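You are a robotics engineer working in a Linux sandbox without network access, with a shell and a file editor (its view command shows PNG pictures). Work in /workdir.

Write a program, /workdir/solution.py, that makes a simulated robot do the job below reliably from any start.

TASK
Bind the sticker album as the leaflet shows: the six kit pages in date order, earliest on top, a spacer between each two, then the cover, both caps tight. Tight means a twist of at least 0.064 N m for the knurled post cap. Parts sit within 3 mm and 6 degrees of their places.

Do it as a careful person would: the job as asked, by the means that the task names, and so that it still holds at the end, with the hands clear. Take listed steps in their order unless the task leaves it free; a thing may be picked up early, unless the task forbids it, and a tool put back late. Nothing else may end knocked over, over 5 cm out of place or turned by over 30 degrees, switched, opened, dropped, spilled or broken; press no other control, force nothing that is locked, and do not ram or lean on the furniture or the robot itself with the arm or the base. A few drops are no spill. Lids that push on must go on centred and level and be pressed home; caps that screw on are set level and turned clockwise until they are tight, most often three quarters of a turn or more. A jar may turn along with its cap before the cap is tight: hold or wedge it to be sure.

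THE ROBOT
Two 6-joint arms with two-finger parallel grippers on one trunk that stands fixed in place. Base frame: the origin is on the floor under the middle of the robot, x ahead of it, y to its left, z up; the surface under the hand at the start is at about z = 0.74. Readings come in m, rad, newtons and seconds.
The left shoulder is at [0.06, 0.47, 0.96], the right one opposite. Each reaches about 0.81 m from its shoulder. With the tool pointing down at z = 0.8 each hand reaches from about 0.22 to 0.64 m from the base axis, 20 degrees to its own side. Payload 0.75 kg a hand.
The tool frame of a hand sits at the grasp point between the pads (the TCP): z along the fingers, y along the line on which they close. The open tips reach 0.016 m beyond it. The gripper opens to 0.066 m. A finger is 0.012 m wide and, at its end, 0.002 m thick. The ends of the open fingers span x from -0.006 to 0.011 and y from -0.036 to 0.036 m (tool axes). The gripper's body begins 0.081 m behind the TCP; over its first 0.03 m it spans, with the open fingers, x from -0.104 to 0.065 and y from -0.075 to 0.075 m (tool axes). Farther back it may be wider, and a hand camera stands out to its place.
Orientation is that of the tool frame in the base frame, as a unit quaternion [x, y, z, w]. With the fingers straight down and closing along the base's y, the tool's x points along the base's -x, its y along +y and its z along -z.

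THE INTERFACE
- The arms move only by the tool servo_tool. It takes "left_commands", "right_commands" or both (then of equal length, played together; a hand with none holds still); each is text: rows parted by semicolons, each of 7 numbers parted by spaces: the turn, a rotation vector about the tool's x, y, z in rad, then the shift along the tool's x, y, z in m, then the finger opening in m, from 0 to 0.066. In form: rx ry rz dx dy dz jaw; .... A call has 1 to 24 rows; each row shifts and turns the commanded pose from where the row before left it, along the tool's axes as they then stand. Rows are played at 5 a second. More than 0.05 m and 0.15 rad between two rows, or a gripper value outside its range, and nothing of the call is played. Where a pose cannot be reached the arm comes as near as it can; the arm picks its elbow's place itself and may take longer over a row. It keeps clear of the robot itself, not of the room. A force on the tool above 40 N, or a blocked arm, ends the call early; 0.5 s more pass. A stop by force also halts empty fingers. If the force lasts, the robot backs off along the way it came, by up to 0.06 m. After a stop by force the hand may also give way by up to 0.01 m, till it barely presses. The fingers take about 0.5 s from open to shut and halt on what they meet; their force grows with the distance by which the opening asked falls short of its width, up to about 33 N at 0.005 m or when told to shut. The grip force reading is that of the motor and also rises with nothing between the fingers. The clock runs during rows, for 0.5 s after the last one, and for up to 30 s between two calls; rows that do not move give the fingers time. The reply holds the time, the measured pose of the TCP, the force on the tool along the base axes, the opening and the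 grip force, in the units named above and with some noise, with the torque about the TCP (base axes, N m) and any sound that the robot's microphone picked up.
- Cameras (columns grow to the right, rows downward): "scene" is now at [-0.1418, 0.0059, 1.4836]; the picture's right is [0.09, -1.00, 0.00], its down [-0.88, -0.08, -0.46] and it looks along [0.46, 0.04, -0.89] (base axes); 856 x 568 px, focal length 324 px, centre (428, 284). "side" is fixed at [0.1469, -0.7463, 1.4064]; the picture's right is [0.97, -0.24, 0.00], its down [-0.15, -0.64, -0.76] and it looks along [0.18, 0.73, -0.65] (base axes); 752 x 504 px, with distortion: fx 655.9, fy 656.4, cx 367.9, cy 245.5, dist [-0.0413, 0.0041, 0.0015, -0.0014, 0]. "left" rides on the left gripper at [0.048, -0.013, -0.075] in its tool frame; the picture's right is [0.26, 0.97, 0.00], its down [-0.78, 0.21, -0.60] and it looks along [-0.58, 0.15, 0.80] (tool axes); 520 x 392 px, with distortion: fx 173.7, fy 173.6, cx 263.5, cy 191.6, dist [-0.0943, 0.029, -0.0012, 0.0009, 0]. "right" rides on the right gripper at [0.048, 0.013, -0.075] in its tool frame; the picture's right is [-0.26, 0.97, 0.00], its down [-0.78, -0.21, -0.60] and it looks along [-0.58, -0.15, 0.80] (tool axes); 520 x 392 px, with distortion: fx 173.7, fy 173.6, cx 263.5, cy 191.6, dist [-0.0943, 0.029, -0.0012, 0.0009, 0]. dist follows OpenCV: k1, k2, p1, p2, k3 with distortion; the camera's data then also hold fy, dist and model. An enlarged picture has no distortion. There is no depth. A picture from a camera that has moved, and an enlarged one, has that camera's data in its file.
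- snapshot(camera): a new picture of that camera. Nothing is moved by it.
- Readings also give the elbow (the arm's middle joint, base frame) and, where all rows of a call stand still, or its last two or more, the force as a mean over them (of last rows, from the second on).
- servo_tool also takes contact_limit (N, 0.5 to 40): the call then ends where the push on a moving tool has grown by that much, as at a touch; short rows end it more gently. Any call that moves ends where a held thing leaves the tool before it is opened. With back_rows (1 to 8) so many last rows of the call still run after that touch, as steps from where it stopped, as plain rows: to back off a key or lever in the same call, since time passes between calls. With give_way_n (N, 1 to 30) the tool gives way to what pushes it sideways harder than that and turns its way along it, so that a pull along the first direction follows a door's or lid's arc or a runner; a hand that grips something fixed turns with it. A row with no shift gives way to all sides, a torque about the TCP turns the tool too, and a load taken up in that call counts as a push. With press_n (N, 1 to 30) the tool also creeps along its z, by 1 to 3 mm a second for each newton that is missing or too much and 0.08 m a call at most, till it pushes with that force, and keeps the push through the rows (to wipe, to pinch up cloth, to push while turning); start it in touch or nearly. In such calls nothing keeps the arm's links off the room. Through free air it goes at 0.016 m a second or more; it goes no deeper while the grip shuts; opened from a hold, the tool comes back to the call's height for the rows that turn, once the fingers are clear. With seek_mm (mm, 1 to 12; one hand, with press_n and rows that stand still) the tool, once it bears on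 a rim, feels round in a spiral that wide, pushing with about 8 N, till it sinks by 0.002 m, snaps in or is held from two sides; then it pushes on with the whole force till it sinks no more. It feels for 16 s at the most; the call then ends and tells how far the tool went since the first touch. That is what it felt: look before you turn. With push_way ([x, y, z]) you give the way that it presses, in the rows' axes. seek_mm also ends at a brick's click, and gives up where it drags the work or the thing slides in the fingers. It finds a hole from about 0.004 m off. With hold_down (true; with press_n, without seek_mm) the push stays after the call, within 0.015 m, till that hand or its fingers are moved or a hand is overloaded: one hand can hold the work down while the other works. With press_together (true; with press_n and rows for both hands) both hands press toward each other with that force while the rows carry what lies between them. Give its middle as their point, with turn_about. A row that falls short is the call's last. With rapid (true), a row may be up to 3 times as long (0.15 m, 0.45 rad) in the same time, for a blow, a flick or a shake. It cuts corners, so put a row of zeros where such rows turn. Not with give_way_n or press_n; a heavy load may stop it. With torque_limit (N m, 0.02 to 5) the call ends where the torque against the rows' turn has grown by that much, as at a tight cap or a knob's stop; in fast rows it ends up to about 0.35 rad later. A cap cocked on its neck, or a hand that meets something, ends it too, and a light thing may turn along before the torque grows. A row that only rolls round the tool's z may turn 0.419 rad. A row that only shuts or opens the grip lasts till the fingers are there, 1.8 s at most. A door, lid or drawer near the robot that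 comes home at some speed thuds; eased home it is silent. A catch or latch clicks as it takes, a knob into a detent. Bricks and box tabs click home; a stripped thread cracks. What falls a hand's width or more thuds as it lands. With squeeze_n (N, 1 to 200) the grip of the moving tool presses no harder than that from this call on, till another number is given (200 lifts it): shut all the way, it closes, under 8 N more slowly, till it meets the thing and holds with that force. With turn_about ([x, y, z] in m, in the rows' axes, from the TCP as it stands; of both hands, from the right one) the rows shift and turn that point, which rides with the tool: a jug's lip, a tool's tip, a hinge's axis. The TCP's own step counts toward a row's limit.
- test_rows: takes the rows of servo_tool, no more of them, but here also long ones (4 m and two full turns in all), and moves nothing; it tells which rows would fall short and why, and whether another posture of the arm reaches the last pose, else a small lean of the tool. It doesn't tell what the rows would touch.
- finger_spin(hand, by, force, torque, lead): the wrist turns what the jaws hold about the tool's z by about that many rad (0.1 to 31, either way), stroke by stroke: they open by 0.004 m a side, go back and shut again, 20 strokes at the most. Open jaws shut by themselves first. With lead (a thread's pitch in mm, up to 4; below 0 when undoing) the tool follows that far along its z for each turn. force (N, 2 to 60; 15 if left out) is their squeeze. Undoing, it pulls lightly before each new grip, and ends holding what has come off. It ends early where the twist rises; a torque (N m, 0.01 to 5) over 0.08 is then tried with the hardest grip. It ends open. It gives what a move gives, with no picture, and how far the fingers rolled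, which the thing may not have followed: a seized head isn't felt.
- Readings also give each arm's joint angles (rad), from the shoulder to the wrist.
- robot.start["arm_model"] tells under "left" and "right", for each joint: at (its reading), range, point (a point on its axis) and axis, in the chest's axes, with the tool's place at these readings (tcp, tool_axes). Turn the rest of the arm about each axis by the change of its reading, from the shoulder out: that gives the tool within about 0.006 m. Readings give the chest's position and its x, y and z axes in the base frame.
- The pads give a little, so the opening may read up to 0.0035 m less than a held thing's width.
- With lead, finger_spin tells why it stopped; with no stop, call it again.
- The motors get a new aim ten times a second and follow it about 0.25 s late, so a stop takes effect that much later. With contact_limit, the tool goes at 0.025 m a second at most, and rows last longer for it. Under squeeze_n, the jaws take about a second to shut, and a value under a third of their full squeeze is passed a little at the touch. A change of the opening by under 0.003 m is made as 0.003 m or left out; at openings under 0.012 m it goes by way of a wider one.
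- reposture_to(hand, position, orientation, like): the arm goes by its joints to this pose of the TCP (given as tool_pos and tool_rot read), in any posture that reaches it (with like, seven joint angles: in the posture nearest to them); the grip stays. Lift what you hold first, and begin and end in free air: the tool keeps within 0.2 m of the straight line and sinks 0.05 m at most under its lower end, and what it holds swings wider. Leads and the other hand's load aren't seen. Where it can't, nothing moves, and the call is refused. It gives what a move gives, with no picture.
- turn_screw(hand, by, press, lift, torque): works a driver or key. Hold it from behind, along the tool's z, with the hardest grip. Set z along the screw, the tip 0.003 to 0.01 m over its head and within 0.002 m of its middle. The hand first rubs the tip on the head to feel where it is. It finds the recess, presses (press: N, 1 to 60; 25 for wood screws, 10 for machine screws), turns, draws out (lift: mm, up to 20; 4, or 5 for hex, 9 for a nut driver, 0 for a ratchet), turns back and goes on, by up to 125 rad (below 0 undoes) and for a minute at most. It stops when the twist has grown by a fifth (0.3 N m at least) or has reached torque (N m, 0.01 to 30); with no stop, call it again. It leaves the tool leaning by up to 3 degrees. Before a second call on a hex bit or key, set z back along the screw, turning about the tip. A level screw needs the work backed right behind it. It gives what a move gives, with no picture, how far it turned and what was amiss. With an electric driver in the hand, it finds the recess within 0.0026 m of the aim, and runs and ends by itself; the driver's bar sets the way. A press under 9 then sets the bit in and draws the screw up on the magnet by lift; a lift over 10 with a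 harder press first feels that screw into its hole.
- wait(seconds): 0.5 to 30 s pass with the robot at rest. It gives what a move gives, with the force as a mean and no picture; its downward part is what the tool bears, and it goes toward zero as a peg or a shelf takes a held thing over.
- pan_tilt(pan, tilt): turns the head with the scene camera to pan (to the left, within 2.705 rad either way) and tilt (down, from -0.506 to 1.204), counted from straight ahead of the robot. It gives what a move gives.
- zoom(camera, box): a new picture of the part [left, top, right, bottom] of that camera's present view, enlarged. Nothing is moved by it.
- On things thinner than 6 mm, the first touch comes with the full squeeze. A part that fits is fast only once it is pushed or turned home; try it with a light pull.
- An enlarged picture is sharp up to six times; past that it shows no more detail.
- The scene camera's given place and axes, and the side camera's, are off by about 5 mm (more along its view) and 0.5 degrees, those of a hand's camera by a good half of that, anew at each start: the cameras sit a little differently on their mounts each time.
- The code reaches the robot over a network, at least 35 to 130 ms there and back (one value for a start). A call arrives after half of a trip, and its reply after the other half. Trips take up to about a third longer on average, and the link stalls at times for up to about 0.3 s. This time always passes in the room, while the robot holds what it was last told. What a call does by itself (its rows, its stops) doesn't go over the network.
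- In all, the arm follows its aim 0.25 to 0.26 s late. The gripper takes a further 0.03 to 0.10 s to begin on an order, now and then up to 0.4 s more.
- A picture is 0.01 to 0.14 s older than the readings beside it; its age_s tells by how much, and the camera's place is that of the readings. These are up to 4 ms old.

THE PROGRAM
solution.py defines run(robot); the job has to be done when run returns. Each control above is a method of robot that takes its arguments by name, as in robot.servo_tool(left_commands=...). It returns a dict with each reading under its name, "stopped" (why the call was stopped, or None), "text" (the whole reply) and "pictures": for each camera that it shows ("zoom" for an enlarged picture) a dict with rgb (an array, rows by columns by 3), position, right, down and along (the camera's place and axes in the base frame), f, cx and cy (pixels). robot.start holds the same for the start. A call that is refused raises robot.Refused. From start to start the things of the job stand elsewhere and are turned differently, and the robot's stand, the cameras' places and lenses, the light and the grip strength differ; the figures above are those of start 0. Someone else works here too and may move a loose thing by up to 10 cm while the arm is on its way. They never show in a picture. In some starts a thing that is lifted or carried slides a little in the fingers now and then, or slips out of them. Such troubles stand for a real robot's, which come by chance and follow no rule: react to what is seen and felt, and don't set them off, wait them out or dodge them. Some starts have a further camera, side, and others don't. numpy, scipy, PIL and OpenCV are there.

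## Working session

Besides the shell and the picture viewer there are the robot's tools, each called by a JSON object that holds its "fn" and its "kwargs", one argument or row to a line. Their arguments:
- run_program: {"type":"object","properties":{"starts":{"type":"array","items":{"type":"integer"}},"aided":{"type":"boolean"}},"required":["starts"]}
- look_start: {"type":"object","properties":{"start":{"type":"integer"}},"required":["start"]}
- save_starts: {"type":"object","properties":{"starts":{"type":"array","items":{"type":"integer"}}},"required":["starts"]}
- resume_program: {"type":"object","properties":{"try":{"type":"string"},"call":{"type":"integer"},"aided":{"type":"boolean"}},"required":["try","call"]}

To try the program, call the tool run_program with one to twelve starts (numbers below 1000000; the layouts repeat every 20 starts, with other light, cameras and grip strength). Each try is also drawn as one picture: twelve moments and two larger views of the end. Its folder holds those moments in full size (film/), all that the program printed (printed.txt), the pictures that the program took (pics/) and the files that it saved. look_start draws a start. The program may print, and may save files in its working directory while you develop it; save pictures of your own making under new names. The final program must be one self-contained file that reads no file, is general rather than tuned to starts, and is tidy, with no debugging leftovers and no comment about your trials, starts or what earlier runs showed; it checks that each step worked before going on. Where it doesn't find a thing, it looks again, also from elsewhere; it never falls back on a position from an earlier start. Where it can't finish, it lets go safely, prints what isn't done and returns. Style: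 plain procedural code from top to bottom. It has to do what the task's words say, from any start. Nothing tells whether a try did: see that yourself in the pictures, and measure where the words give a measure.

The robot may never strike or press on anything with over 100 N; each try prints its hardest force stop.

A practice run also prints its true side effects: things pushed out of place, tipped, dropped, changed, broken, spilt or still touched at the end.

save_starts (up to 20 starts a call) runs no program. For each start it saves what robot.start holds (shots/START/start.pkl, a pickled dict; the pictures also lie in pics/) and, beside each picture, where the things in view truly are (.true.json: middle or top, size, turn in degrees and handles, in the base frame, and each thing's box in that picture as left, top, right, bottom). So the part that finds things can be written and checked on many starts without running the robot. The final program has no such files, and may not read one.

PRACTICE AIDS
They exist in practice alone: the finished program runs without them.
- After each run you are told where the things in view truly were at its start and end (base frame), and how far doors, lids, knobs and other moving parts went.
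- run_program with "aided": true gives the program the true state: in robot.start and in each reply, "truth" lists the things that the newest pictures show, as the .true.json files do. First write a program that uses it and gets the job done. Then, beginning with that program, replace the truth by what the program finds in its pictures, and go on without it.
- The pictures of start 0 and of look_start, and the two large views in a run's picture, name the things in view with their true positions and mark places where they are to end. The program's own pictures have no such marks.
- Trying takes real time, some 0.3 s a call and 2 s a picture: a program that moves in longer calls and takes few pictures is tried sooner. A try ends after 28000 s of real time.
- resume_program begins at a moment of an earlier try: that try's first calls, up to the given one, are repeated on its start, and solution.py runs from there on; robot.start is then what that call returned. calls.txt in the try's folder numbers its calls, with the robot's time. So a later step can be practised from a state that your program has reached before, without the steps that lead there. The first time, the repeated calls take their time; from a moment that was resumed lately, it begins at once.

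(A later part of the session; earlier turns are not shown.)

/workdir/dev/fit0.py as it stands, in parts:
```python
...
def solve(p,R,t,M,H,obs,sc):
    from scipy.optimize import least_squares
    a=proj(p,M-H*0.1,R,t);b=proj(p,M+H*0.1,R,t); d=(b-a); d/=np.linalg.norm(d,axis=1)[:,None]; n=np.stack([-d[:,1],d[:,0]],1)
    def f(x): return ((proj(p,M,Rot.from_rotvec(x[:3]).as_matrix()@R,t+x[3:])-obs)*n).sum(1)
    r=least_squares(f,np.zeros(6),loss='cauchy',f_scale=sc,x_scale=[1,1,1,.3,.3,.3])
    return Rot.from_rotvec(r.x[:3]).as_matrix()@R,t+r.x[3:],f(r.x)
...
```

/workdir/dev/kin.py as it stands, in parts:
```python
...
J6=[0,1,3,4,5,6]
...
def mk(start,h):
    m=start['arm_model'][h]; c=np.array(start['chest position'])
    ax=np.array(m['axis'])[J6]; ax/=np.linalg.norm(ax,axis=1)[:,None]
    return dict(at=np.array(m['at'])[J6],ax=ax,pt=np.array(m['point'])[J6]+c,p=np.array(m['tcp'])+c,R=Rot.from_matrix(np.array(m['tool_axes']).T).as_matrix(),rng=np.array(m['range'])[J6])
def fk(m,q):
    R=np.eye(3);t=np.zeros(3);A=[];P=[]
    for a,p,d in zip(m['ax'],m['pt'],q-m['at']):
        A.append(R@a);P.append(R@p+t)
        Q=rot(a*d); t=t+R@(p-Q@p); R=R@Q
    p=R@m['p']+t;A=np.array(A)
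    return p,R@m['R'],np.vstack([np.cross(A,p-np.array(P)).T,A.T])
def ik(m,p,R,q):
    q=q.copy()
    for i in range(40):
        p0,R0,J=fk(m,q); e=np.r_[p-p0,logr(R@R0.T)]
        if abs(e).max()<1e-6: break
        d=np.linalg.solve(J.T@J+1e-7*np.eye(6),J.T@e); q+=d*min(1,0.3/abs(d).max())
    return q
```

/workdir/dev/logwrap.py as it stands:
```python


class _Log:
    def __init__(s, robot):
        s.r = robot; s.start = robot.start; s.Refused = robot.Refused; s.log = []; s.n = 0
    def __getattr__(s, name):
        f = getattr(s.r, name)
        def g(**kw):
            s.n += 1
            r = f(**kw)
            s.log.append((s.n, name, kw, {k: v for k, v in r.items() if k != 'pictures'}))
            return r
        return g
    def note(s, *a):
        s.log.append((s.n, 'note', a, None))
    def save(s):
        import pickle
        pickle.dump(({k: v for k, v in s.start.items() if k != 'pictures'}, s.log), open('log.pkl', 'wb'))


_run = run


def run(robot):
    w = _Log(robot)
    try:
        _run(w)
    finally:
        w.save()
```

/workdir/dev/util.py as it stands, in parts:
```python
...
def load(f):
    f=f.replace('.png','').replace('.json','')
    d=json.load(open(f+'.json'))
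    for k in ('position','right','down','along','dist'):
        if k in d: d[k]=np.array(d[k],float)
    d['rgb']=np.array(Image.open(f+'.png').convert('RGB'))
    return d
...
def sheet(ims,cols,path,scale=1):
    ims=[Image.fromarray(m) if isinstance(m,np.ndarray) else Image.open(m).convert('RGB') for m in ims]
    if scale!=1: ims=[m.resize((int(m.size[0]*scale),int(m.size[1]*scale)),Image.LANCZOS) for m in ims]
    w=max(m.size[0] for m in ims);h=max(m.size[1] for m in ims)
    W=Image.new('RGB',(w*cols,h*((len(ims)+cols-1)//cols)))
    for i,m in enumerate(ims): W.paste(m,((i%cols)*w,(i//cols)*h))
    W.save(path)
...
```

```bash
cd /workdir; cat > dev/an1.py <<'E'
import sys,pickle; sys.path.insert(0,'dev')
from kin import *
np.set_printoptions(linewidth=200,suppress=True,precision=1)
for run in sys.argv[1:]:
    s,L=pickle.load(open(f'runs/{run}/log.pkl','rb'))
    h='right';m=mk(s,h); print(run); prev=None
    rows=[]
    for i,e in enumerate(L):
        if e[1]=='note' and e[2][1]==h:
            r=L[i-1][3]; q=np.array(r[h+'_joint angles'])[J6]
            p,R,J=fk(m,q)
            qc=ik(m,e[2][2],e[2][3],q)
            rows.append((qc,q,p-r[h+'_tool_pos']))
    print('fk err',np.std([r[2] for r in rows],0)*1e3,np.mean([r[2] for r in rows],0)*1e3)
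    for k in list(range(1,26))+list(range(26,44))+list(range(76,90)):
        qc,q,_=rows[k]; print(k,'dcmd',(qc-rows[k-1][0])*1e3,'dq',(q-rows[k-1][1])*1e3,'q-cmd',(q-qc)*1e3)
E
python3 dev/an1.py 005_start0
```

```text
005_start0
fk err [0.3 0.3 0.3] [-0.1  0.1  0. ]
1 dcmd [  39.3  328.6 -317.  -114.2  -36.1  112.9] dq [  37.  286. -291. -119.  -44.  112.] q-cmd [-1.9 -0.7 20.9  5.2  1.5 -5. ]
2 dcmd [ 4.  4. -4.  4.  4.  4.] dq [ 4.  9. -7. -1.  0.  7.] q-cmd [-1.9  4.3 17.9  0.2 -2.5 -2. ]
3 dcmd [ 4.  4. -4.  4.  4.  4.] dq [ 3.  3. -6.  7.  0.  1.] q-cmd [-2.9  3.3 15.9  3.2 -6.5 -5. ]
4 dcmd [ 4.  4. -4.  4.  4.  4.] dq [  5.   7. -10.   0.  11.   9.] q-cmd [-1.9  6.3  9.9 -0.8  0.5  0. ]
5 dcmd [ 4.  4. -4.  4.  4.  4.] dq [ 6.  2.  0.  0.  0. 11.] q-cmd [ 0.1  4.3 13.9 -4.8 -3.5  7. ]
6 dcmd [ 4.  4. -4.  4.  4.  4.] dq [ 3.  4. -2.  1.  3.  0.] q-cmd [-0.9  4.3 15.9 -7.8 -4.5  3. ]
7 dcmd [ 4.  4. -4.  4.  4.  4.] dq [ 4.  5. -5.  9.  2.  1.] q-cmd [-0.9  5.3 14.9 -2.8 -6.5  0. ]
8 dcmd [-4. -4.  4. -4. -4. -4.] dq [ 0.  2. -5.  2.  5. -3.] q-cmd [ 3.1 11.3  5.9  3.2  2.5  1. ]
9 dcmd [-4. -4.  4. -4. -4. -4.] dq [-4.  0. -2. -4.  0. -4.] q-cmd [ 3.1 15.3 -0.1  3.2  6.5  1. ]
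10 dcmd [-4. -4.  4. -4. -4. -4.] dq [ -7.   0.   2.  -1. -10. -10.] q-cmd [ 0.1 19.3 -2.1  6.2  0.5 -5. ]
11 dcmd [-4. -4.  4. -4. -4. -4.] dq [-3.  0.  0. -2.  2.  0.] q-cmd [ 1.1 23.3 -6.1  8.2  6.5 -1. ]
12 dcmd [-4. -4.  4. -4. -4. -4.] dq [ -4.   0.  14.  -7. -13.   0.] q-cmd [ 1.1 27.3  3.9  5.2 -2.5  3. ]
13 dcmd [-4. -4.  4. -4. -4. -4.] dq [-3.  0.  0.  0.  0. -9.] q-cmd [ 2.1 31.3 -0.1  9.2  1.5 -2. ]
14 dcmd [-4. -4.  4. -4. -4. -4.] dq [-6.  0.  1.  0.  0. -7.] q-cmd [ 0.1 35.3 -3.1 13.2  5.5 -5. ]
15 dcmd [-4. -4.  4. -4. -4. -4.] dq [ -1.   0.   4. -12.  -1.   0.] q-cmd [ 3.1 39.3 -3.1  5.2  8.5 -1. ]
16 dcmd [-4. -4.  4. -4. -4. -4.] dq [-4.  0.  3. -4. -6. -5.] q-cmd [ 3.1 43.3 -4.1  5.2  6.5 -2. ]
17 dcmd [-4. -4.  4. -4. -4. -4.] dq [-5.  0.  2.  0. -1. -7.] q-cmd [ 2.1 47.3 -6.1  9.2  9.5 -5. ]
18 dcmd [-4. -4.  4. -4. -4. -4.] dq [ -4.  -6.  14.  -8. -16.   0.] q-cmd [ 2.1 45.3  3.9  5.2 -2.5 -1. ]
19 dcmd [-4. -4.  4. -4. -4. -4.] dq [-7. -5.  2.  0. -2. -5.] q-cmd [-0.9 44.3  1.9  9.2 -0.5 -2. ]
20 dcmd [ 4.  4. -4.  4.  4.  4.] dq [2. 0. 2. 0. 0. 1.] q-cmd [-2.9 40.3  7.9  5.2 -4.5 -5. ]
21 dcmd [ 4.  4. -4.  4.  4.  4.] dq [4. 0. 0. 5. 4. 2.] q-cmd [-2.9 36.3 11.9  6.2 -4.5 -7. ]
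22 dcmd [ 4.  4. -4.  4.  4.  4.] dq [ 5. -2. -4.  0.  7.  9.] q-cmd [-1.9 30.3 11.9  2.2 -1.5 -2. ]
23 dcmd [ 4.  4. -4.  4.  4.  4.] dq [ 3.  0. -2.  1.  1.  5.] q-cmd [-2.9 26.3 13.9 -0.8 -4.5 -1. ]
24 dcmd [ 4.  4. -4.  4.  4.  4.] dq [ 6.  0. -1.  0.  0.  7.] q-cmd [-0.9 22.3 16.9 -4.8 -8.5  2. ]
25 dcmd [ 4.  4. -4.  4.  4.  4.] dq [ 3.  0. -2.  7.  4. -2.] q-cmd [-1.9 18.3 18.9 -1.8 -8.5 -4. ]
26 dcmd [  4.1   9.9   4.  -15.6  10.9   5.4] dq [ 4.  0. -2. -8. 12.  6.] q-cmd [-2.   8.4 12.9  5.8 -7.3 -3.3]
27 dcmd [-10.6  -2.9   0.4  19.2 -10.5   1.2] dq [-4.  0. -5. 10.  2.  7.] q-cmd [ 4.6 11.3  7.5 -3.3  5.2  2.5]
28 dcmd [ -2.4  -8.9 -10.2   3.7   0.1 -10.1] dq [-5.  0. -4.  4. -4. -6.] q-cmd [ 2.  20.2 13.7 -3.   1.1  6.5]
29 dcmd [ -0.5  -1.1   5.9 -10.5  15.1  15.6] dq [-2.  2. -1.  0. 14.  4.] q-cmd [ 0.5 23.4  6.8  7.5  0.  -5.1]
30 dcmd [-23.2 -19.6  -2.2  -1.8 -13.   -9.5] dq [-23.   0.  -2.  -4.  -7.  -7.] q-cmd [ 0.7 42.9  7.   5.3  6.  -2.6]
31 dcmd [57.9  9.3 -2.4 29.6  5.2  5.3] dq [55. -2.  2. 21. -5.  9.] q-cmd [-2.3 31.6 11.4 -3.3 -4.2  1.1]
32 dcmd [-31.6  -6.4   6.5 -23.2 -22.5 -16.2] dq [-27.   0.   0. -17. -14. -11.] q-cmd [ 2.3 38.   4.9  2.9  4.3  6.2]
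33 dcmd [ 5.3  8.4 -3.2 -0.2 15.2  2.1] dq [ 0.  0.  0.  1.  7. -2.] q-cmd [-3.  29.6  8.1  4.1 -3.9  2.1]
34 dcmd [  8.   22.    5.  -11.    8.4   0.1] dq [  7.   0.   0. -10.   7.  -5.] q-cmd [-4.   7.6  3.1  5.  -5.2 -3. ]
35 dcmd [  3.4 -23.6   7.1   9.6 -23.8   2.3] dq [  6.   0.   0.   2. -10.   4.] q-cmd [-1.4 31.1 -4.1 -2.6  8.5 -1.2]
36 dcmd [ -9.9  16.1 -22.8 -13.   17.4  -1.8] dq [-4.  0. -6. -9.  8.  0.] q-cmd [ 4.5 15.  12.7  1.5 -0.9  0.6]
37 dcmd [ 2.2  5.8 -8.  16.3 12.3  2. ] dq [ 0.  0. -8. 12. 14.  3.] q-cmd [ 2.3  9.2 12.7 -2.8  0.8  1.6]
38 dcmd [-12.6  -0.1  22.8   7.7 -18.8 -14.2] dq [-12.   0.  14.   9. -21.  -9.] q-cmd [ 2.9  9.2  3.9 -1.5 -1.3  6.8]
39 dcmd [  8.4 -14.4   6.3  -8.4 -15.4   3.4] dq [ 5.  0.  3. -2. -5. -1.] q-cmd [-0.5 23.6  0.6  4.9  9.1  2.4]
40 dcmd [ 11.9  13.5 -17.   -2.3  24.9  20. ] dq [11.  0. -5. -3. 14. 15.] q-cmd [-1.5 10.1 12.6  4.2 -1.8 -2.6]
41 dcmd [ -0.1  -5.1   6.5  -3.1   7.3 -32.6] dq [  3.   0.   0.  -7.   7. -26.] q-cmd [ 1.6 15.2  6.   0.3 -2.1  4. ]
42 dcmd [-12.2  -2.7 -16.    7.1 -20.5  37.4] dq [-12.   0.  -2.   7. -19.  28.] q-cmd [ 1.8 17.9 20.   0.2 -0.6 -5.3]
43 dcmd [  0.2   7.6  31.7   0.6  -2.7 -28.5] dq [  0.   0.  11.   3.   0. -19.] q-cmd [ 1.6 10.2 -0.7  2.6  2.1  4.2]
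76 dcmd [ 212.4    2.8    4.2 -226.2  129.7  458.4] dq [ 217.   -1.   11. -218.  132.  455.] q-cmd [ 1.1 11.3 12.2  7.4 -4.6  0.4]
77 dcmd [-233.9 -342.2  450.5  492.5 -131.6 -591.9] dq [-229. -314.  440.  475. -131. -579.] q-cmd [  6.   39.5   1.6 -10.1  -4.   13.3]
78 dcmd [-100.   259.  -414.3 -102.6   98.6   53.6] dq [-105.  219. -398.  -88.   93.   38.] q-cmd [ 1.  -0.5 17.9  4.5 -9.6 -2.3]
79 dcmd [-162.3 -545.5  744.3  281.6  -45.2 -412. ] dq [-159. -513.  724.  271.  -37. -403.] q-cmd [ 4.3 32.1 -2.4 -6.1 -1.5  6.7]
80 dcmd [ 379.7  326.3 -288.2  -55.   -55.6  514.4] dq [ 379.  292. -265.  -51.  -61.  510.] q-cmd [ 3.6 -2.2 20.8 -2.2 -6.8  2.3]
81 dcmd [ -57.3  -83.7   -7.6 -147.    22.2  -43.9] dq [ -59.  -46.   -7. -144.   19.  -39.] q-cmd [  1.9  35.5  21.4   0.9 -10.    7.2]
82 dcmd [ -15.1  255.8 -161.6 -620.  -289.9  298. ] dq [ -16.  219. -166. -613. -281.  283.] q-cmd [ 0.9 -1.3 17.   7.9 -1.1 -7.8]
83 dcmd [  66.2 -194.1  185.4  627.4  209.4 -312.1] dq [  65. -152.  167.  618.  203. -300.] q-cmd [-0.3 40.8 -1.4 -1.6 -7.6  4.3]
84 dcmd [-219.5   -9.7  -58.2   72.3   38.8 -371.3] dq [-217.  -14.  -47.   73.   43. -375.] q-cmd [ 2.2 36.6  9.8 -0.8 -3.4  0.6]
85 dcmd [ 301.6  217.2 -355.3 -105.   182.4  546.4] dq [ 300.  181. -344. -105.  175.  550.] q-cmd [  0.6   0.4  21.1  -0.9 -10.8   4.2]
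86 dcmd [-246.7 -321.4  543.6 -209.7 -300.5   -3.4] dq [-240. -279.  522. -216. -291.    6.] q-cmd [ 7.3 42.8 -0.5 -7.2 -1.3 13.6]
87 dcmd [-347.4 -119.9  245.  -417.  -482.  -182. ] dq [-353. -133.  248. -421. -477. -183.] q-cmd [  1.7  29.8   2.4 -11.2   3.8  12.6]
88 dcmd [139.   53.7 -66.  273.7 194.4 -52.6] dq [133.  18. -49. 276. 182. -57.] q-cmd [-4.3 -6.  19.5 -8.9 -8.6  8.2]
89 dcmd [ 339.2  253.  -420.6  305.2  362.1   61.6] dq [ 343.  260. -427.  309.  370.   57.] q-cmd [-0.5  1.  13.  -5.1 -0.7  3.7]
```

```bash
cd /workdir
cat > dev/a_geom.py <<'E'
"""Bind the sticker album: pages and spacers onto the posts, then the cover, then both caps.

Poses are 4 x 4 matrices in the base frame, lengths are in metres. The frame of a flat part
lies on its underside, midway between its two holes, with x toward the hinge end.
"""
import cv2
import numpy as np
from scipy.ndimage import gaussian_filter1d
from scipy.spatial.transform import Rotation

MM = 0.001
DEG = np.pi / 180

# The kit: each page's date (month, day), colour and the place of its index tab.
PAGES = {
    "red": ((8, 29), (190, 55, 52), 23.3 * MM),
    "blue": ((9, 5), (50, 92, 185), 14.0 * MM),
    "brown": ((9, 26), (115, 75, 45), 4.6 * MM),
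    "orange": ((10, 17), (230, 128, 42), -4.6 * MM),
    "purple": ((10, 24), (122, 72, 165), -14.0 * MM),
    "green": ((12, 5), (72, 150, 70), -23.3 * MM),
}
WHITE, BLACK, MAT, WOOD, YELLOW = (230, 226, 220), (60, 58, 60), (68, 86, 114), (195, 165, 115), (235, 190, 50)
PANELS = [(-41.0, -16.8, -23.9, 23.9), (-76.2, -46.7, -22.2, 22.2),
          (-110.15, -80.7, -22.2, 22.2), (-144.25, -114.9, -22.2, 22.2)]
COVER_LABEL = (-50.1, -23.85, -23.05, 23.05)
FLOWERS = [(-70.5, 14.5, 9.0, 4.0), (-87.5, -12.5, 13.0, 6.5), (-122.5, 8.0, 19.5, 9.5)]
STOPS = [(-161, -137, 29.5, 35.9), (-161, -137, -35.9, -29.5), (-21, 3, 29.5, 35.9), (-21, 3, -35.9, -29.5),
         (-177.3, -169.6, -20, 20), (11.4, 18.4, -20, 20)]
MAT_Z = 0.749                    # top of the board
MAT_HALF = (0.160, 0.360)
JIG_ON_MAT = (0.129, -0.044)     # where the stops put the middle between the posts
HOLE_Y = 19 * MM
POST_TOP = 40 * MM               # above the board
RISER = 8 * MM
CAP_RADIUS, CAP_HEIGHT = 8 * MM, 13.5 * MM


# ---------------------------------------------------------------- poses

def rot(vector):
    return Rotation.from_rotvec(vector).as_matrix()


def rotvec(matrix):
    return Rotation.from_matrix(matrix[:3, :3]).as_rotvec()


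def pose(position=(0, 0, 0), turn=(0, 0, 0)):
    T = np.eye(4)
    T[:3, :3] = rot(turn) if np.ndim(turn) == 1 else turn
    T[:3, 3] = position
    return T


def flat(x, y, z, yaw=0.0):
    return pose((x, y, z), (0, 0, yaw))


def inv(T):
    return pose(-T[:3, :3].T @ T[:3, 3], T[:3, :3].T)


def apply(T, points):
    return np.asarray(points, float) @ T[:3, :3].T + T[:3, 3]


def yaw_of(T):
    return np.arctan2(T[1, 0], T[0, 0])


def tilt_of(T):
    return np.arccos(np.clip(T[2, 2], -1, 1))


def gap(A, B):
    """Shift and turn, along the base axes, that take pose B to pose A."""
    return np.r_[A[:3, 3] - B[:3, 3], rotvec(A[:3, :3] @ B[:3, :3].T)]


def nudged(T, step):
    return pose(T[:3, 3] + step[:3], rot(step[3:]) @ T[:3, :3])


def wrap(angle):
    return (angle + np.pi) % (2 * np.pi) - np.pi

E
cat > dev/b_vis.py <<'E'

# ---------------------------------------------------------------- what the parts look like
# An edge is a row of: middle (3), half its length (3), the way across it (3), its sort.
# Brightness falls along the way across, except for a grid line, which is a bright ridge.

WHITE_EDGE, WOOD_EDGE, GRID_LINE = 0, 1, 2


def box_edges(box, z, sort, corner=0.0, piece=11.0):
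    x0, x1, y0, y1 = box
    rows = []
    for axis, low, high, sides in ((0, x0, x1, (y0, y1)), (1, y0, y1, (x0, x1))):
        ends = np.linspace(low + corner, high - corner, max(1, round((high - low) / piece)) + 1)
        for a, b in zip(ends, ends[1:]):
            for side, way in zip(sides, (-1, 1)):
                row = np.zeros(10)
                row[[axis, 1 - axis, 2, 3 + axis]] = np.array([(a + b) / 2, side, z, 0.45 * (b - a)]) * MM
                row[7 - axis], row[9] = way, sort
                rows.append(row)
    return np.array(rows)


def hole_edges(z):
    rows = []
    for y in (-HOLE_Y, HOLE_Y):
        for angle in np.arange(8) * np.pi / 4:
            c, s = np.cos(angle), np.sin(angle)
            rows.append([2.97 * MM * c, y + 2.97 * MM * s, z * MM, -0.7 * MM * s, 0.7 * MM * c, 0, -c, -s, 0, WHITE_EDGE])
    return np.array(rows)


def grid_edges():
    along_y = [[x, y, 0, 0, 0.0075, 0, 1, 0, 0, GRID_LINE]
               for x in np.linspace(-0.14, 0.14, 15) for y in np.linspace(-0.33, 0.33, 34)]
    along_x = [[x, y, 0, 0.0075, 0, 0, 0, 1, 0, GRID_LINE]
               for x in np.linspace(-0.13, 0.13, 14) for y in np.linspace(-0.34, 0.34, 35)]
    return np.array(along_y + along_x)


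def moved_edges(T, edges):
    R = T[:3, :3].T
    return np.hstack([apply(T, edges[:, :3]), edges[:, 3:6] @ R, edges[:, 6:9] @ R, edges[:, 9:]])


EDGES = {
    "page": np.vstack([box_edges(panel, 4, WHITE_EDGE, 2.0) for panel in PANELS]),
    "cover": box_edges(COVER_LABEL, 3, WHITE_EDGE, 3.0, 5.0),
    "spacer": np.vstack([box_edges((-10, 10, -28, 28), 3, WHITE_EDGE, 0.5, 6.0), hole_edges(3)]),
    "stops": np.vstack([box_edges(stop, 2.5, WOOD_EDGE, 0.5, 12.0) for stop in STOPS]),
    "grid": grid_edges(),
}
OUTLINE = {"page": (-167, 11, -28, 28, 4), "cover": (-155, 11, -29, 29, 3), "spacer": (-10, 10, -28, 28, 3),
           "back": (-169, 11, -29, 29, 3), "cap": (-8, 8, -8, 8, 14)}


def kind_of(name):
    return "page" if name in PAGES else name.split()[0]


def inside(box, x, y, margin=0.0):
    return (x > box[0] - margin) & (x < box[1] + margin) & (y > box[2] - margin) & (y < box[3] + margin)


def paint(name, x, y):
    """Colour of a part's top at places x, y (mm, its own frame); NaN where the part isn't."""
    kind = kind_of(name)
    colour = np.full(x.shape + (3,), np.nan, np.float32)
    if kind == "page":
        tab = PAGES[name][2] / MM
        colour[inside((-154, 11, -28, 28), x, y) | inside((-167, -153, tab - 4.5, tab + 4.5), x, y)] = PAGES[name][1]
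        for panel in PANELS:
            colour[inside(panel, x, y)] = WHITE
    elif kind == "cover":
        colour[inside(OUTLINE[kind], x, y)] = BLACK
        colour[inside(COVER_LABEL, x, y)] = WHITE
        for cx, cy, outer, inner in FLOWERS:
            radius = np.hypot(x - cx, y - cy)
            colour[(radius < outer) & (radius > inner)] = YELLOW
    elif kind == "spacer":
        colour[inside(OUTLINE[kind], x, y)] = WHITE
        colour[np.hypot(x, abs(y) - HOLE_Y / MM) < 3] = BLACK
    elif kind == "back":
        colour[inside(OUTLINE[kind], x, y)] = BLACK
        for stop in STOPS:
            colour[inside(stop, x, y)] = WOOD
    return colour


# ---------------------------------------------------------------- pictures

def view_of(picture):
    axes = np.array([picture["right"], picture["down"], picture["along"]], float).T
    u, _, vt = np.linalg.svd(axes)
    return {"rgb": picture["rgb"].astype(np.float32), "read": pose(picture["position"], u @ vt),
            "f": np.array([picture["f"], picture.get("fy", picture["f"])]),
            "c": np.array([picture["cx"], picture["cy"]]) - 0.5, "dist": picture.get("dist")}


def project(view, points):
    """Pixels of points given in the camera's frame; far outside the picture if behind it."""
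    depth = np.maximum(points[..., 2], 1e-4)
    x, y = np.clip(points[..., 0] / depth, -9, 9), np.clip(points[..., 1] / depth, -9, 9)
    if view["dist"] is not None:
        k1, k2, p1, p2, k3 = view["dist"]
        r = x * x + y * y
        g = 1 + r * (k1 + r * (k2 + r * k3))
        x, y = x * g + 2 * p1 * x * y + p2 * (r + 2 * x * x), y * g + p1 * (r + 2 * y * y) + 2 * p2 * x * y
    return np.stack([x, y], -1) * view["f"] + view["c"]


def in_picture(view, pixels, margin=1):
    height, width = view["rgb"].shape[:2]
    return inside((margin, width - 1 - margin, margin, height - 1 - margin), pixels[..., 0], pixels[..., 1])


def sample(image, pixels):
    table = np.clip(pixels, -1e4, 1e4).astype(np.float32).reshape(len(pixels), -1, 2)
    values = cv2.remap(image, table, None, cv2.INTER_LINEAR)
    return values.reshape(pixels.shape[:-1] + image.shape[2:])


def hidden(points, eye, blockers):
    """Which points the eye can't see because the top of one of the (kind, pose) blockers is in the way."""
    result = np.zeros(len(points), bool)
    for kind, T in blockers:
        local, origin = apply(inv(T), points) / MM, apply(inv(T), eye) / MM
        for z in (0, OUTLINE[kind][4]):
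            share = (z - origin[2]) / np.minimum(local[:, 2] - origin[2], -1e-6)
            hit = origin + (local - origin) * share[:, None]
            result |= (local[:, 2] < OUTLINE[kind][4] - 1) & (share > 0) & inside(OUTLINE[kind], hit[:, 0], hit[:, 1], 2.0)
    return result


def measure_edges(view, edges, reach):
    """Look for each edge (camera frame) within reach of where it is expected.

    Gives which edges were in view, which were found, their pixels, their normals and a sigma.
    """
    middle, half, across, sort = edges[:, :3], edges[:, 3:6], edges[:, 6:9], edges[:, 9]
    centre = project(view, middle)
    along = (project(view, middle + half) - project(view, middle - half)) / 2
    normal = along[:, ::-1] * [1, -1] / np.maximum(np.linalg.norm(along, axis=1), 1e-9)[:, None]
    scale = ((project(view, middle + across * MM) - centre) * normal).sum(1)
    normal, scale = normal * np.sign(scale)[:, None], abs(scale)
    grid = sort == GRID_LINE
    span = np.maximum(reach / MM * scale, 2.0)
    step = np.maximum(np.maximum(span / 13, 0.5), grid * 0.25 * scale)
    shown = in_picture(view, centre + along, 3) & in_picture(view, centre - along, 3) & (scale > np.where(grid, 0.45, 0.2))
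    found, pixels = shown.copy(), centre.copy()
    if shown.any():
        ticks = np.arange(-20, 21)
        offsets = step[shown, None] * ticks
        patch = sample(view["rgb"], centre[shown, None, None] + normal[shown, None, None] * offsets[..., None, None]
                       + along[shown, None, None] * np.linspace(-1, 1, 12)[:, None])
        level = np.choose(sort[shown, None, None].astype(int), [patch.min(3), patch[..., 0], patch.mean(3)]).mean(2) + 8
        fall = -gaussian_filter1d(level, 1.4, axis=1, order=1, mode="nearest")
        ridge = gaussian_filter1d(np.log(level), 1.2, axis=1) - gaussian_filter1d(np.log(level), 3.5, axis=1)
        matlike = ((patch[..., 2] > patch[..., 0] + 6) & (patch[..., 2] < 2.6 * patch[..., 0] + 10)).mean(2) > 0.9
        ridge[cv2.erode(matlike.astype(np.uint8), np.ones((1, 13))) == 0] = -1
        response = np.where(grid[shown, None], ridge, fall)
        peak = np.where(abs(offsets) <= span[shown, None], response, -1e9).argmax(1).clip(5, 35)
        rows = np.arange(len(peak))
        a, b, c = (response[rows, peak + k] for k in (-1, 0, 1))
        pixels[shown] += normal[shown] * (step[shown] * (peak - 20 + 0.5 * (a - c) / np.minimum(a - 2 * b + c, -1e-9)))[:, None]
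        before, after = level[rows, peak - 4], level[rows, peak + 4]
        clear = np.where(grid[shown], (b > 0.004) & (np.minimum(a, c) > -1) & (abs(np.log(before / after)) < 0.12),
                         (before > 1.25 * after) & (before - after > 18))
        found[shown] = clear & (b >= a) & (b >= c)
    sigma = np.where(grid, np.hypot(0.35, 0.35 * scale), np.hypot(0.2, 0.1 * scale))
    return shown, found, pixels, normal, sigma, scale


def fit_edges(views, edges, T, spread, reaches, prior=None):
    """Refine T, the pose of a set of edges in the camera's frame.

    The pose is varied along its own axes, about its own origin; spread is the sigma of the prior
    pose in these six, or their covariance. Gives the pose, its covariance, and which edges were in view and which fitted.
    """
    prior = T if prior is None else prior
    stiffness = np.linalg.inv(spread) if np.ndim(spread) == 2 else np.diag(1 / np.asarray(spread) ** 2)
    for reach in reaches:
        seen = [measure_edges(view, moved_edges(T, edges), reach) for view in views]
        for narrowing in (1.0, 0.6, 0.35, 0.2, 0.2):
            H, g = stiffness.copy(), np.zeros(6)
            off = inv(T) @ prior
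            g += stiffness @ np.r_[off[:3, 3], rotvec(off)]
            fitted = np.zeros(len(edges), bool)
            for view, (_, found, pixels, normal, sigma, scale) in zip(views, seen):
                points = edges[found, :3]
                base = project(view, apply(T, points))
                miss = ((pixels[found] - base) * normal[found]).sum(1)
                shifts = [np.broadcast_to(e, points.shape) for e in np.eye(3)] + [np.cross(e, points) for e in np.eye(3)]
                J = np.stack([((project(view, apply(T, points + 1e-5 * s)) - base) * normal[found]).sum(1) / 1e-5
                              for s in shifts], 1)
                width = np.maximum(2 * sigma[found], narrowing * 0.5 * reach / MM * scale[found])
                weight = 1 / (1 + (miss / width) ** 2) ** 2 / sigma[found] ** 2
                H += J.T @ (J * weight[:, None])
                g += J.T @ (weight * miss)
                fitted[np.flatnonzero(found)[abs(miss) < 2.5 * sigma[found]]] = True
            step = np.linalg.solve(H, g)
            T = T @ pose(step[:3], step[3:])
    return T, np.linalg.inv(H), np.any([s[0] for s in seen], 0), fitted


def colour_features(rgb):
    """Whiteness, red against green and yellow against blue."""
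    r, g, b = np.moveaxis(rgb, -1, 0)
    return np.stack([rgb.min(-1), r - g, (r + g) / 2 - b], -1)


def search_colours(view, points, colours, T, spread, rounds=14):
    """Rough pose of coloured points in the camera's frame, by a random search that narrows round T."""
    image = cv2.GaussianBlur(view["rgb"], (0, 0), 1.5)
    image = np.dstack([colour_features(image), image.max(2)]).astype(np.float32)
    dark = 0.22 * np.percentile(image[..., 3], 90)
    wanted = colour_features(colours)
    chance = np.random.default_rng(0)
    mean, cover = np.zeros(6), np.diag(np.asarray(spread) ** 2)
    for number in range(rounds):
        steps = chance.multivariate_normal(mean, cover, 900 if number == 0 else 250)
        moved = points @ np.swapaxes(rot(steps[:, 3:]), 1, 2) + steps[:, None, :3]
        pixels = project(view, apply(T, moved))
        values = sample(image, pixels)
        weight = (in_picture(view, pixels) & (values[..., 3] > dark))[..., None].astype(np.float32)
        count = weight.sum(1, keepdims=True) + 1e-6
        a = (values[..., :3] - (values[..., :3] * weight).sum(1, keepdims=True) / count) * weight
        b = (wanted - (wanted * weight).sum(1, keepdims=True) / count) * weight
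        score = (a * b).sum((1, 2)) / np.sqrt((a * a).sum((1, 2)) * (b * b).sum((1, 2)) + 1e-6)
        score -= 0.003 * ((steps / spread) ** 2).sum(1)
        best = steps[np.argsort(-score)[:30]]
        mean, cover = best.mean(0), 1.5 * np.cov(best.T) + 0.1 * cover
    return T @ pose(mean[:3], mean[3:]), score.max()

E
cat > dev/an2.py <<'E'
import sys,pickle,time; sys.path.insert(0,'dev')
import util, kin
exec(open('dev/a_geom.py').read()+open('dev/b_vis.py').read())
np.set_printoptions(linewidth=200,suppress=True,precision=2)
def layout(bx,by):
    W={}
    for n,y in zip(['brown','green','red','orange','purple','blue'],[.308,.22,.132,.044,-.22,-.308]): W[n]=flat(bx+.129,by+y,.757)
    W['cover']=flat(bx+.129,by-.132,.757); W['back']=flat(bx+.129,by-.044,.749)
    for i,y in enumerate([.3,.21,.12,-.21,-.3]): W['spacer %d'%i]=flat(bx-.1,by+y,.757)
    return flat(bx,by,.749),W
def world_edges(B,W):
    E=[moved_edges(B,EDGES['grid']),moved_edges(B@flat(*JIG_ON_MAT,0),EDGES['stops'])]
    for n,T in W.items():
        if kind_of(n) in EDGES: E.append(moved_edges(T,EDGES[kind_of(n)]))
    return np.vstack(E)
def world_points(B,W,n=12000):
    r=np.random.default_rng(0)
    X=apply(B,np.c_[r.uniform(-.185,.16,n),r.uniform(-.385,.385,n),np.zeros(n)])
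    L=apply(inv(B),X)
    C=np.where(inside((-.16,.16,-.36,.36),L[:,0],L[:,1])[:,None],MAT,WOOD).astype(np.float32)
    for k,T in W.items():
        L=apply(inv(T),X)/MM; c=paint(k,L[:,0],L[:,1]); m=~np.isnan(c[:,0]); C[m]=c[m]; X[m,2]=T[2,3]+OUTLINE[kind_of(k)][4]*MM
    return X,C
def locate(v,B,W,draw=None):
    cam=v['read']
    piv=cam@pose((0,0,0.09)); piv=pose(piv[:3,3])
    X,C=world_points(B,W)
    m=in_picture(v,project(v,apply(inv(cam),X)),-20); d=np.linalg.norm(X-cam[:3,3],axis=1); m&=np.random.default_rng(1).random(len(X))<(0.15/d)**2
    X,C=X[m][:1500],C[m][:1500]
    T,sc=search_colours(v,apply(inv(piv),X),C,inv(cam)@piv,np.array([.007]*3+[3*DEG]*3))
    c0=piv@inv(T)
    E=world_edges(B,W)
    E=E[~hidden(E[:,:3],c0[:3,3],[(kind_of(k),t) for k,t in W.items()])]
    T,cov,shown,fit=fit_edges([v],moved_edges(inv(piv),E),T,[.01]*3+[5*DEG]*3,[.004,.002,.0012])
    c=piv@inv(T)
    if draw:
        im=cv2.resize(v['rgb'].astype(np.uint8),None,fx=2,fy=2,interpolation=cv2.INTER_CUBIC)
        for e,s,f in zip(E,shown,fit):
            if s:
                a,b=(project(v,apply(inv(c),[e[:3]-e[3:6],e[:3]+e[3:6]]))*2+.5).round().astype(int); cv2.line(im,tuple(a),tuple(b),(0,255,0) if f else (255,0,0))
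        draw.append(im)
    return c,sc,gap(c,c0),np.sqrt(np.diag(cov)),[(int((shown&(E[:,9]==k)).sum()),int((fit&(E[:,9]==k)).sum())) for k in range(3)]
if __name__=='__main__':
  for run in sys.argv[1:]:
    s,L=pickle.load(open(f'runs/{run}/log.pkl','rb'))
    B,W=layout(.39,-.02); out=[]; draw=[0]
    for i,e in enumerate(L):
        if e[1]=='snapshot':
            t=time.time()
            v=view_of(util.load(f'runs/{run}/pics/{e[0]:03d}_right'))
            r=L[i-2][3]; tool=pose(r['right_tool_pos'],Rotation.from_quat(r['right_tool_rot']).as_matrix())
            c,sc,dg,sd,st=locate(v,B,W,draw)
            mount=inv(tool)@v['read']
            g=gap(c@inv(mount),tool)
            out.append((np.array(r['right_joint angles'])[kin.J6],v['read'],c,tool,L[i-1][2]))
            print(e[0],'%.2f'%sc,'coarse',np.r_[dg[:3]*1e3,dg[3:]/DEG].round(1),st,'sd %.2f %.2f'%(sd[:3].max()*1e3,sd[3:].max()/DEG),'ERR',np.r_[g[:3]*1e3,g[3:]/DEG],'%.1f'%(time.time()-t))
    pickle.dump(out,open(f'tmp/{run}.pkl','wb'))
    util.sheet([draw[k] for k in (1,16,20,25)],2,'tmp/a.png',0.9)
E
python3 dev/an2.py 005_start0
```

```text
Traceback (most recent call last):
  File "/workdir/dev/an2.py", line 50, in <module>
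    v=view_of(util.load(f'runs/{run}/pics/{e[0]:03d}_right'))
              ~~~~~~~~~^^^^^^^^^^^^^^^^^^^^^^^^^^^^^^^^^^^^^
  File "/workdir/dev/util.py", line 6, in load
    d=json.load(open(f+'.json'))
                ~~~~^^^^^^^^^^^
FileNotFoundError: [Errno 2] No such file or directory: 'runs/005_start0/pics/006_right.json'
```

View /workdir/tmp/a.png

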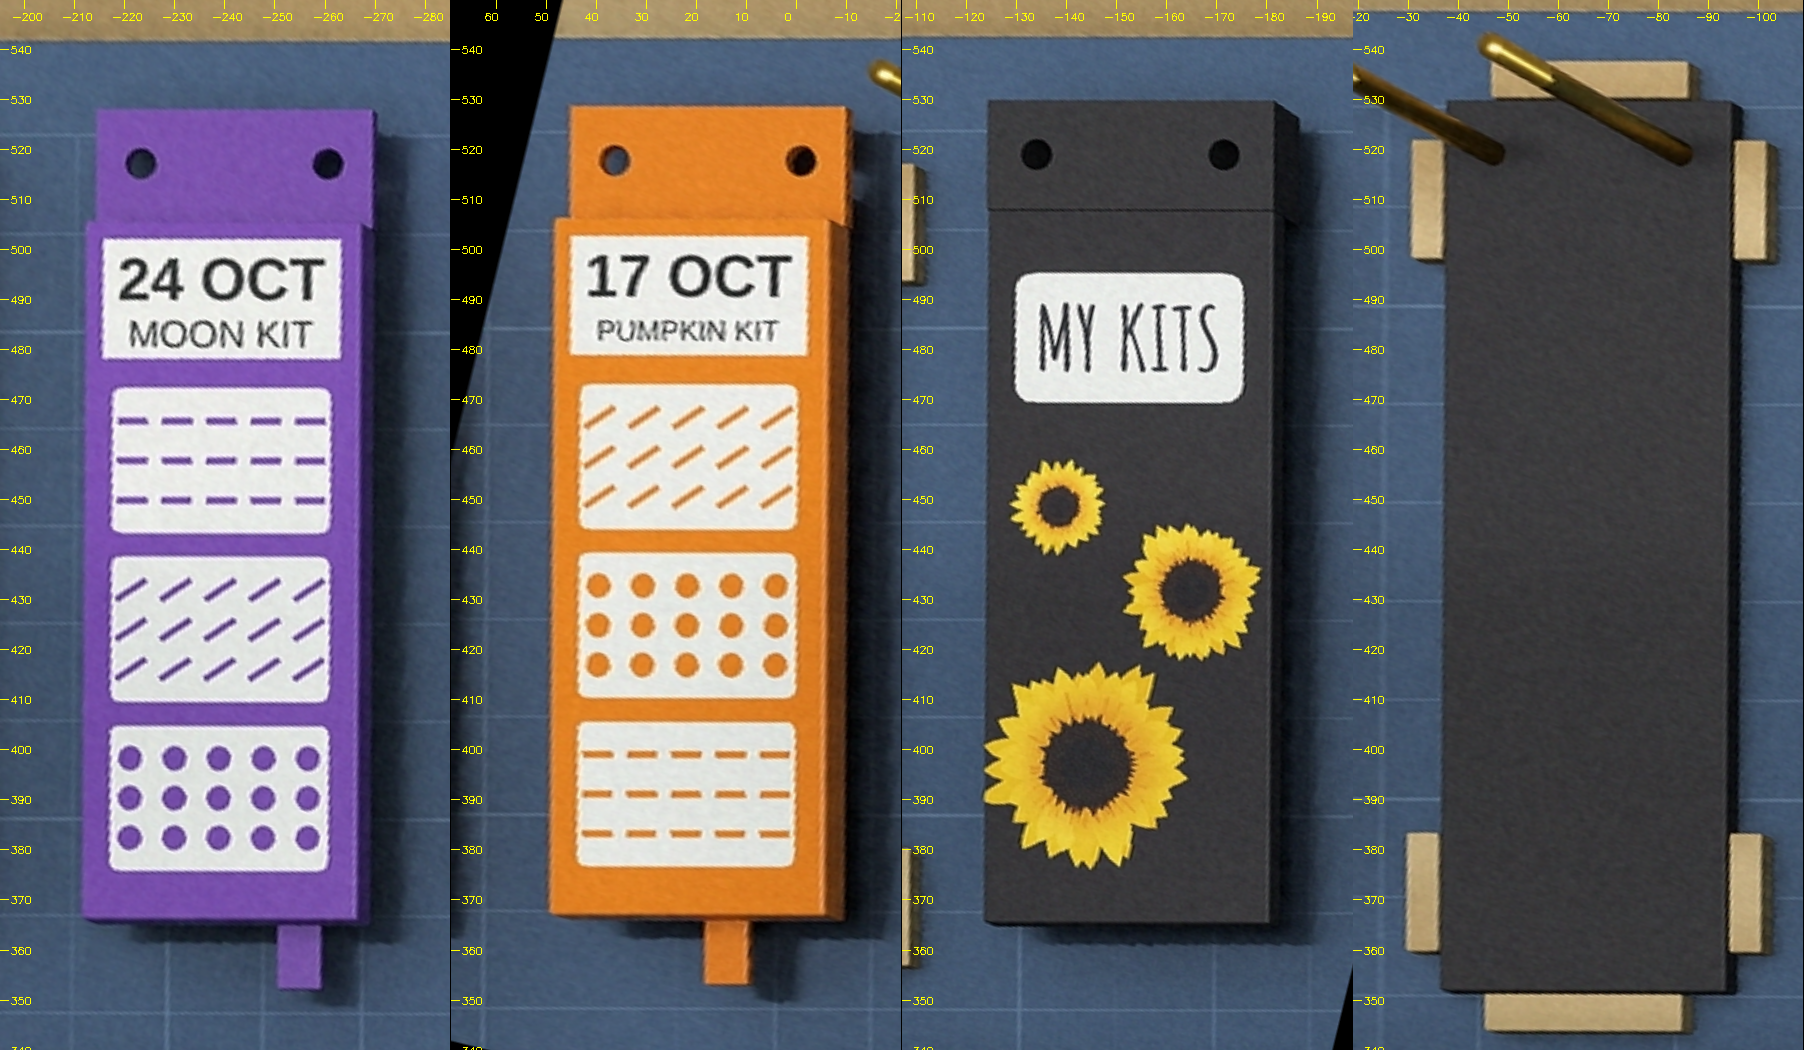

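```bash
cd /workdir; ls runs/005_start0/pics | grep png | tr '\n' ' ' | cut -c1-300; head -8 runs/005_start0/calls.txt | cut -c1-100; cat >> dev/util.py <<'E'
def piclist(run): return [f for f in sorted(glob.glob(f'runs/{run}/pics/*.png'),key=lambda f:int(f.split('/')[-1].split('_')[0])) if not f.split('/')[-1].startswith('000')]
E
sed -i "s|util.load(f'runs/{run}/pics/{e\[0\]:03d}_right')|util.load(util.piclist(run)[len(out)])|" dev/an2.py; python3 dev/an2.py 005_start0
```

```text
000_left.png 000_right.png 000_scene.png 000_side.png 007_right.png 010_right.png 014_right.png 017_right.png 020_right.png 024_right.png 027_right.png 030_right.png 033_right.png 037_right.png 040_right.png 044_right.png 104_right.png 107_right.png 109_right.png 111_right.png 114_right.png 116_righ
1 2.9 s servo_tool
2 4.4 s reposture_to
3 5.8 s servo_tool
4 6.5 s servo_tool
5 7.3 s servo_tool
6 7.4 s snapshot
7 8.2 s servo_tool
8 9.0 s servo_tool
6 0.80 coarse [-3.  -1.7 -0.8  0.3 -1.   0.3] [(147, 146), (20, 18), (77, 27)] sd 0.07 0.04 ERR [-3.01 -1.21 -0.51  0.83 -0.36 -1.57] 1.3
9 0.79 coarse [-2.7 -1.6 -0.6  0.2 -0.8  0.3] [(148, 144), (21, 19), (85, 28)] sd 0.07 0.04 ERR [-2.93 -1.35 -0.4   0.84 -0.37 -1.56] 1.1
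12 0.78 coarse [-2.3 -1.3 -0.5  0.2 -0.7  0.2] [(155, 146), (22, 20), (87, 28)] sd 0.06 0.04 ERR [-2.89 -1.18 -0.68  0.86 -0.36 -1.57] 1.3
15 0.78 coarse [-2.4 -1.7 -0.1  0.3 -0.6  0.3] [(151, 145), (21, 19), (85, 25)] sd 0.07 0.04 ERR [-3.08 -1.12 -0.65  0.84 -0.35 -1.57] 1.1
18 0.79 coarse [-2.7 -2.  -0.4  0.4 -0.9  0.4] [(147, 144), (21, 19), (85, 29)] sd 0.07 0.04 ERR [-2.88 -1.22 -0.26  0.84 -0.38 -1.55] 1.2
21 0.79 coarse [-2.2 -1.8 -0.4  0.3 -0.7  0.3] [(141, 137), (20, 17), (82, 28)] sd 0.07 0.04 ERR [-2.72 -1.09 -0.58  0.82 -0.37 -1.57] 1.1
24 0.79 coarse [-1.5 -1.6 -0.   0.3 -0.5  0.2] [(137, 135), (20, 15), (80, 27)] sd 0.07 0.05 ERR [-2.79 -1.08 -0.53  0.84 -0.4  -1.55] 1.2
27 0.79 coarse [-1.4 -1.3  0.   0.2 -0.4  0.2] [(133, 131), (20, 17), (70, 25)] sd 0.07 0.05 ERR [-3.03 -1.31 -0.54  0.85 -0.42 -1.56] 1.2
30 0.79 coarse [-0.9 -0.5 -0.3  0.  -0.4  0. ] [(121, 119), (20, 18), (66, 26)] sd 0.07 0.05 ERR [-2.73 -1.27 -0.55  0.82 -0.39 -1.57] 1.2
33 0.78 coarse [-1.3 -1.1 -0.1  0.1 -0.4  0.1] [(131, 130), (20, 18), (69, 26)] sd 0.07 0.05 ERR [-2.66 -1.18 -0.54  0.89 -0.34 -1.53] 1.1
36 0.79 coarse [-1.3 -1.3 -0.2  0.2 -0.5  0.1] [(137, 135), (20, 18), (72, 25)] sd 0.07 0.05 ERR [-2.72 -1.48 -0.47  0.84 -0.4  -1.56] 1.2
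39 0.79 coarse [-2.8 -2.3 -0.3  0.4 -0.9  0.5] [(141, 140), (20, 17), (74, 25)] sd 0.07 0.04 ERR [-2.9  -1.26 -0.35  0.83 -0.38 -1.55] 1.3
91 0.77 coarse [-1.   1.4 -0.1 -0.3 -0.2 -0.3] [(217, 178), (40, 35), (124, 69)] sd 0.06 0.03 ERR [-3.47 -0.51 -1.09  1.11 -0.44 -1.41] 1.2
93 0.84 coarse [-0.1 -2.4  1.8  0.3  0.5  0.5] [(268, 195), (40, 25), (213, 147)] sd 0.06 0.03 ERR [-3.   -1.65  0.12  0.34 -0.47 -1.74] 1.4
95 0.84 coarse [ 0.3 -0.4  0.2 -0.   0.1 -0.1] [(150, 150), (20, 20), (76, 41)] sd 0.11 0.06 ERR [-3.1  -1.27 -0.26  0.53 -0.47 -1.72] 1.2
97 0.87 coarse [ 0.9  0.2 -0.7 -0.2  0.1 -0.1] [(216, 180), (30, 10), (194, 124)] sd 0.10 0.04 ERR [-2.31 -1.95  0.7  -0.14 -0.41 -1.81] 1.2
99 0.81 coarse [-1.6 -3.3  0.   0.4 -0.1 -0.1] [(274, 158), (40, 14), (276, 150)] sd 0.08 0.02 ERR [-2.91 -0.94  0.09  0.14 -0.3  -1.81] 1.4
101 0.84 coarse [-1.  -3.9  0.3  0.4  0.   0.3] [(271, 194), (40, 23), (236, 164)] sd 0.07 0.03 ERR [-2.82 -0.83  0.21  0.36 -0.4  -1.75] 1.4
103 0.78 coarse [-0.6 -0.6 -0.5  0.1 -0.3 -0.1] [(141, 140), (20, 19), (78, 27)] sd 0.08 0.04 ERR [-2.61 -1.2  -0.88  1.16 -0.1  -1.3 ] 1.4
105 0.79 coarse [-0.5 -0.6 -0.5 -0.1 -0.  -0.5] [(290, 151), (40, 25), (266, 167)] sd 0.07 0.02 ERR [-2.8  -1.2  -0.    0.36 -0.34 -1.75] 1.3
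107 0.86 coarse [-0.6 -0.9  0.7  0.2 -0.  -0.1] [(240, 183), (40, 21), (183, 106)] sd 0.05 0.03 ERR [-2.55 -1.9   0.18  0.19 -0.48 -1.75] 1.3
109 0.79 coarse [-0.8 -0.2  0.5 -0.1 -0.   0.1] [(335, 183), (40, 36), (276, 191)] sd 0.06 0.03 ERR [-3.41 -0.84 -0.31  0.46 -0.44 -1.74] 1.3
111 0.85 coarse [ 0.3 -0.   0.5  0.   0.1 -0.3] [(195, 154), (24, 10), (130, 90)] sd 0.06 0.03 ERR [-3.07 -0.76  0.01  0.7  -0.4  -1.58] 1.2
113 0.89 coarse [ 1.3 -0.4  0.6 -0.   0.4  0.2] [(111, 111), (18, 17), (41, 20)] sd 0.12 0.07 ERR [-1.62 -1.34 -0.35  1.18  0.03 -1.3 ] 1.0
115 0.86 coarse [ 0.2 -0.3  0.3  0.   0.1  0. ] [(136, 135), (20, 18), (58, 29)] sd 0.09 0.06 ERR [-2.28 -1.21 -0.12  0.92 -0.19 -1.5 ] 1.2
117 0.82 coarse [-0.2 -2.1  0.3  0.2  0.1  0.2] [(278, 170), (40, 28), (222, 127)] sd 0.06 0.02 ERR [-2.86 -1.14 -0.33  0.54 -0.34 -1.68] 1.2
119 0.85 coarse [-0.1  0.9  1.5 -0.1  0.4 -0.3] [(156, 140), (26, 18), (99, 60)] sd 0.10 0.04 ERR [-2.19 -1.29  0.08  0.9  -0.2  -1.51] 1.2
121 0.78 coarse [-1.6  1.7 -0.2 -0.2 -0.2 -0.4] [(254, 219), (40, 33), (151, 92)] sd 0.07 0.03 ERR [-3.37 -0.56 -1.45  1.32 -0.28 -1.25] 1.2
123 0.87 coarse [-0.4 -0.   0.1  0.  -0.  -0.3] [(213, 173), (26, 7), (159, 115)] sd 0.06 0.03 ERR [-2.73 -1.09  0.1   0.33 -0.42 -1.73] 1.2
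125 0.78 coarse [-0.4 -0.5  0.8  0.   0.2  0. ] [(190, 176), (28, 26), (119, 69)] sd 0.08 0.03 ERR [-3.35 -0.42 -1.36  1.33 -0.1  -1.19] 1.2
127 0.79 coarse [-0.4 -0.9 -0.   0.  -0.   0. ] [(322, 184), (40, 36), (265, 172)] sd 0.06 0.02 ERR [-3.19 -1.05 -0.2   0.44 -0.38 -1.75] 1.3
129 0.80 coarse [-1.3 -0.6  1.1  0.1 -0.1  0.1] [(143, 143), (20, 19), (86, 35)] sd 0.11 0.06 ERR [-2.29 -1.48 -0.56  0.75 -0.28 -1.66] 1.2
131 0.82 coarse [ 2.   0.1  1.5  0.1  0.5 -0.1] [(241, 178), (40, 20), (193, 126)] sd 0.06 0.03 ERR [-2.71 -0.93  0.14  0.6  -0.35 -1.62] 1.3
133 0.87 coarse [ 1.  -1.5  2.3  0.5  0.6  0.3] [(118, 118), (9, 9), (41, 19)] sd 0.15 0.08 ERR [-2.46 -1.38  0.13  0.51 -0.32 -1.7 ] 0.9
135 0.77 coarse [ 0.1  0.4  1.9 -0.1  0.5 -0. ] [(330, 248), (40, 36), (217, 134)] sd 0.07 0.02 ERR [-3.33 -0.21 -1.34  1.23 -0.34 -1.34] 1.2
137 0.82 coarse [-0.4 -0.2  0.2  0.  -0.1 -0.1] [(139, 132), (20, 20), (70, 44)] sd 0.08 0.05 ERR [-3.04 -0.43 -0.6   1.13 -0.28 -1.37] 1.2
```

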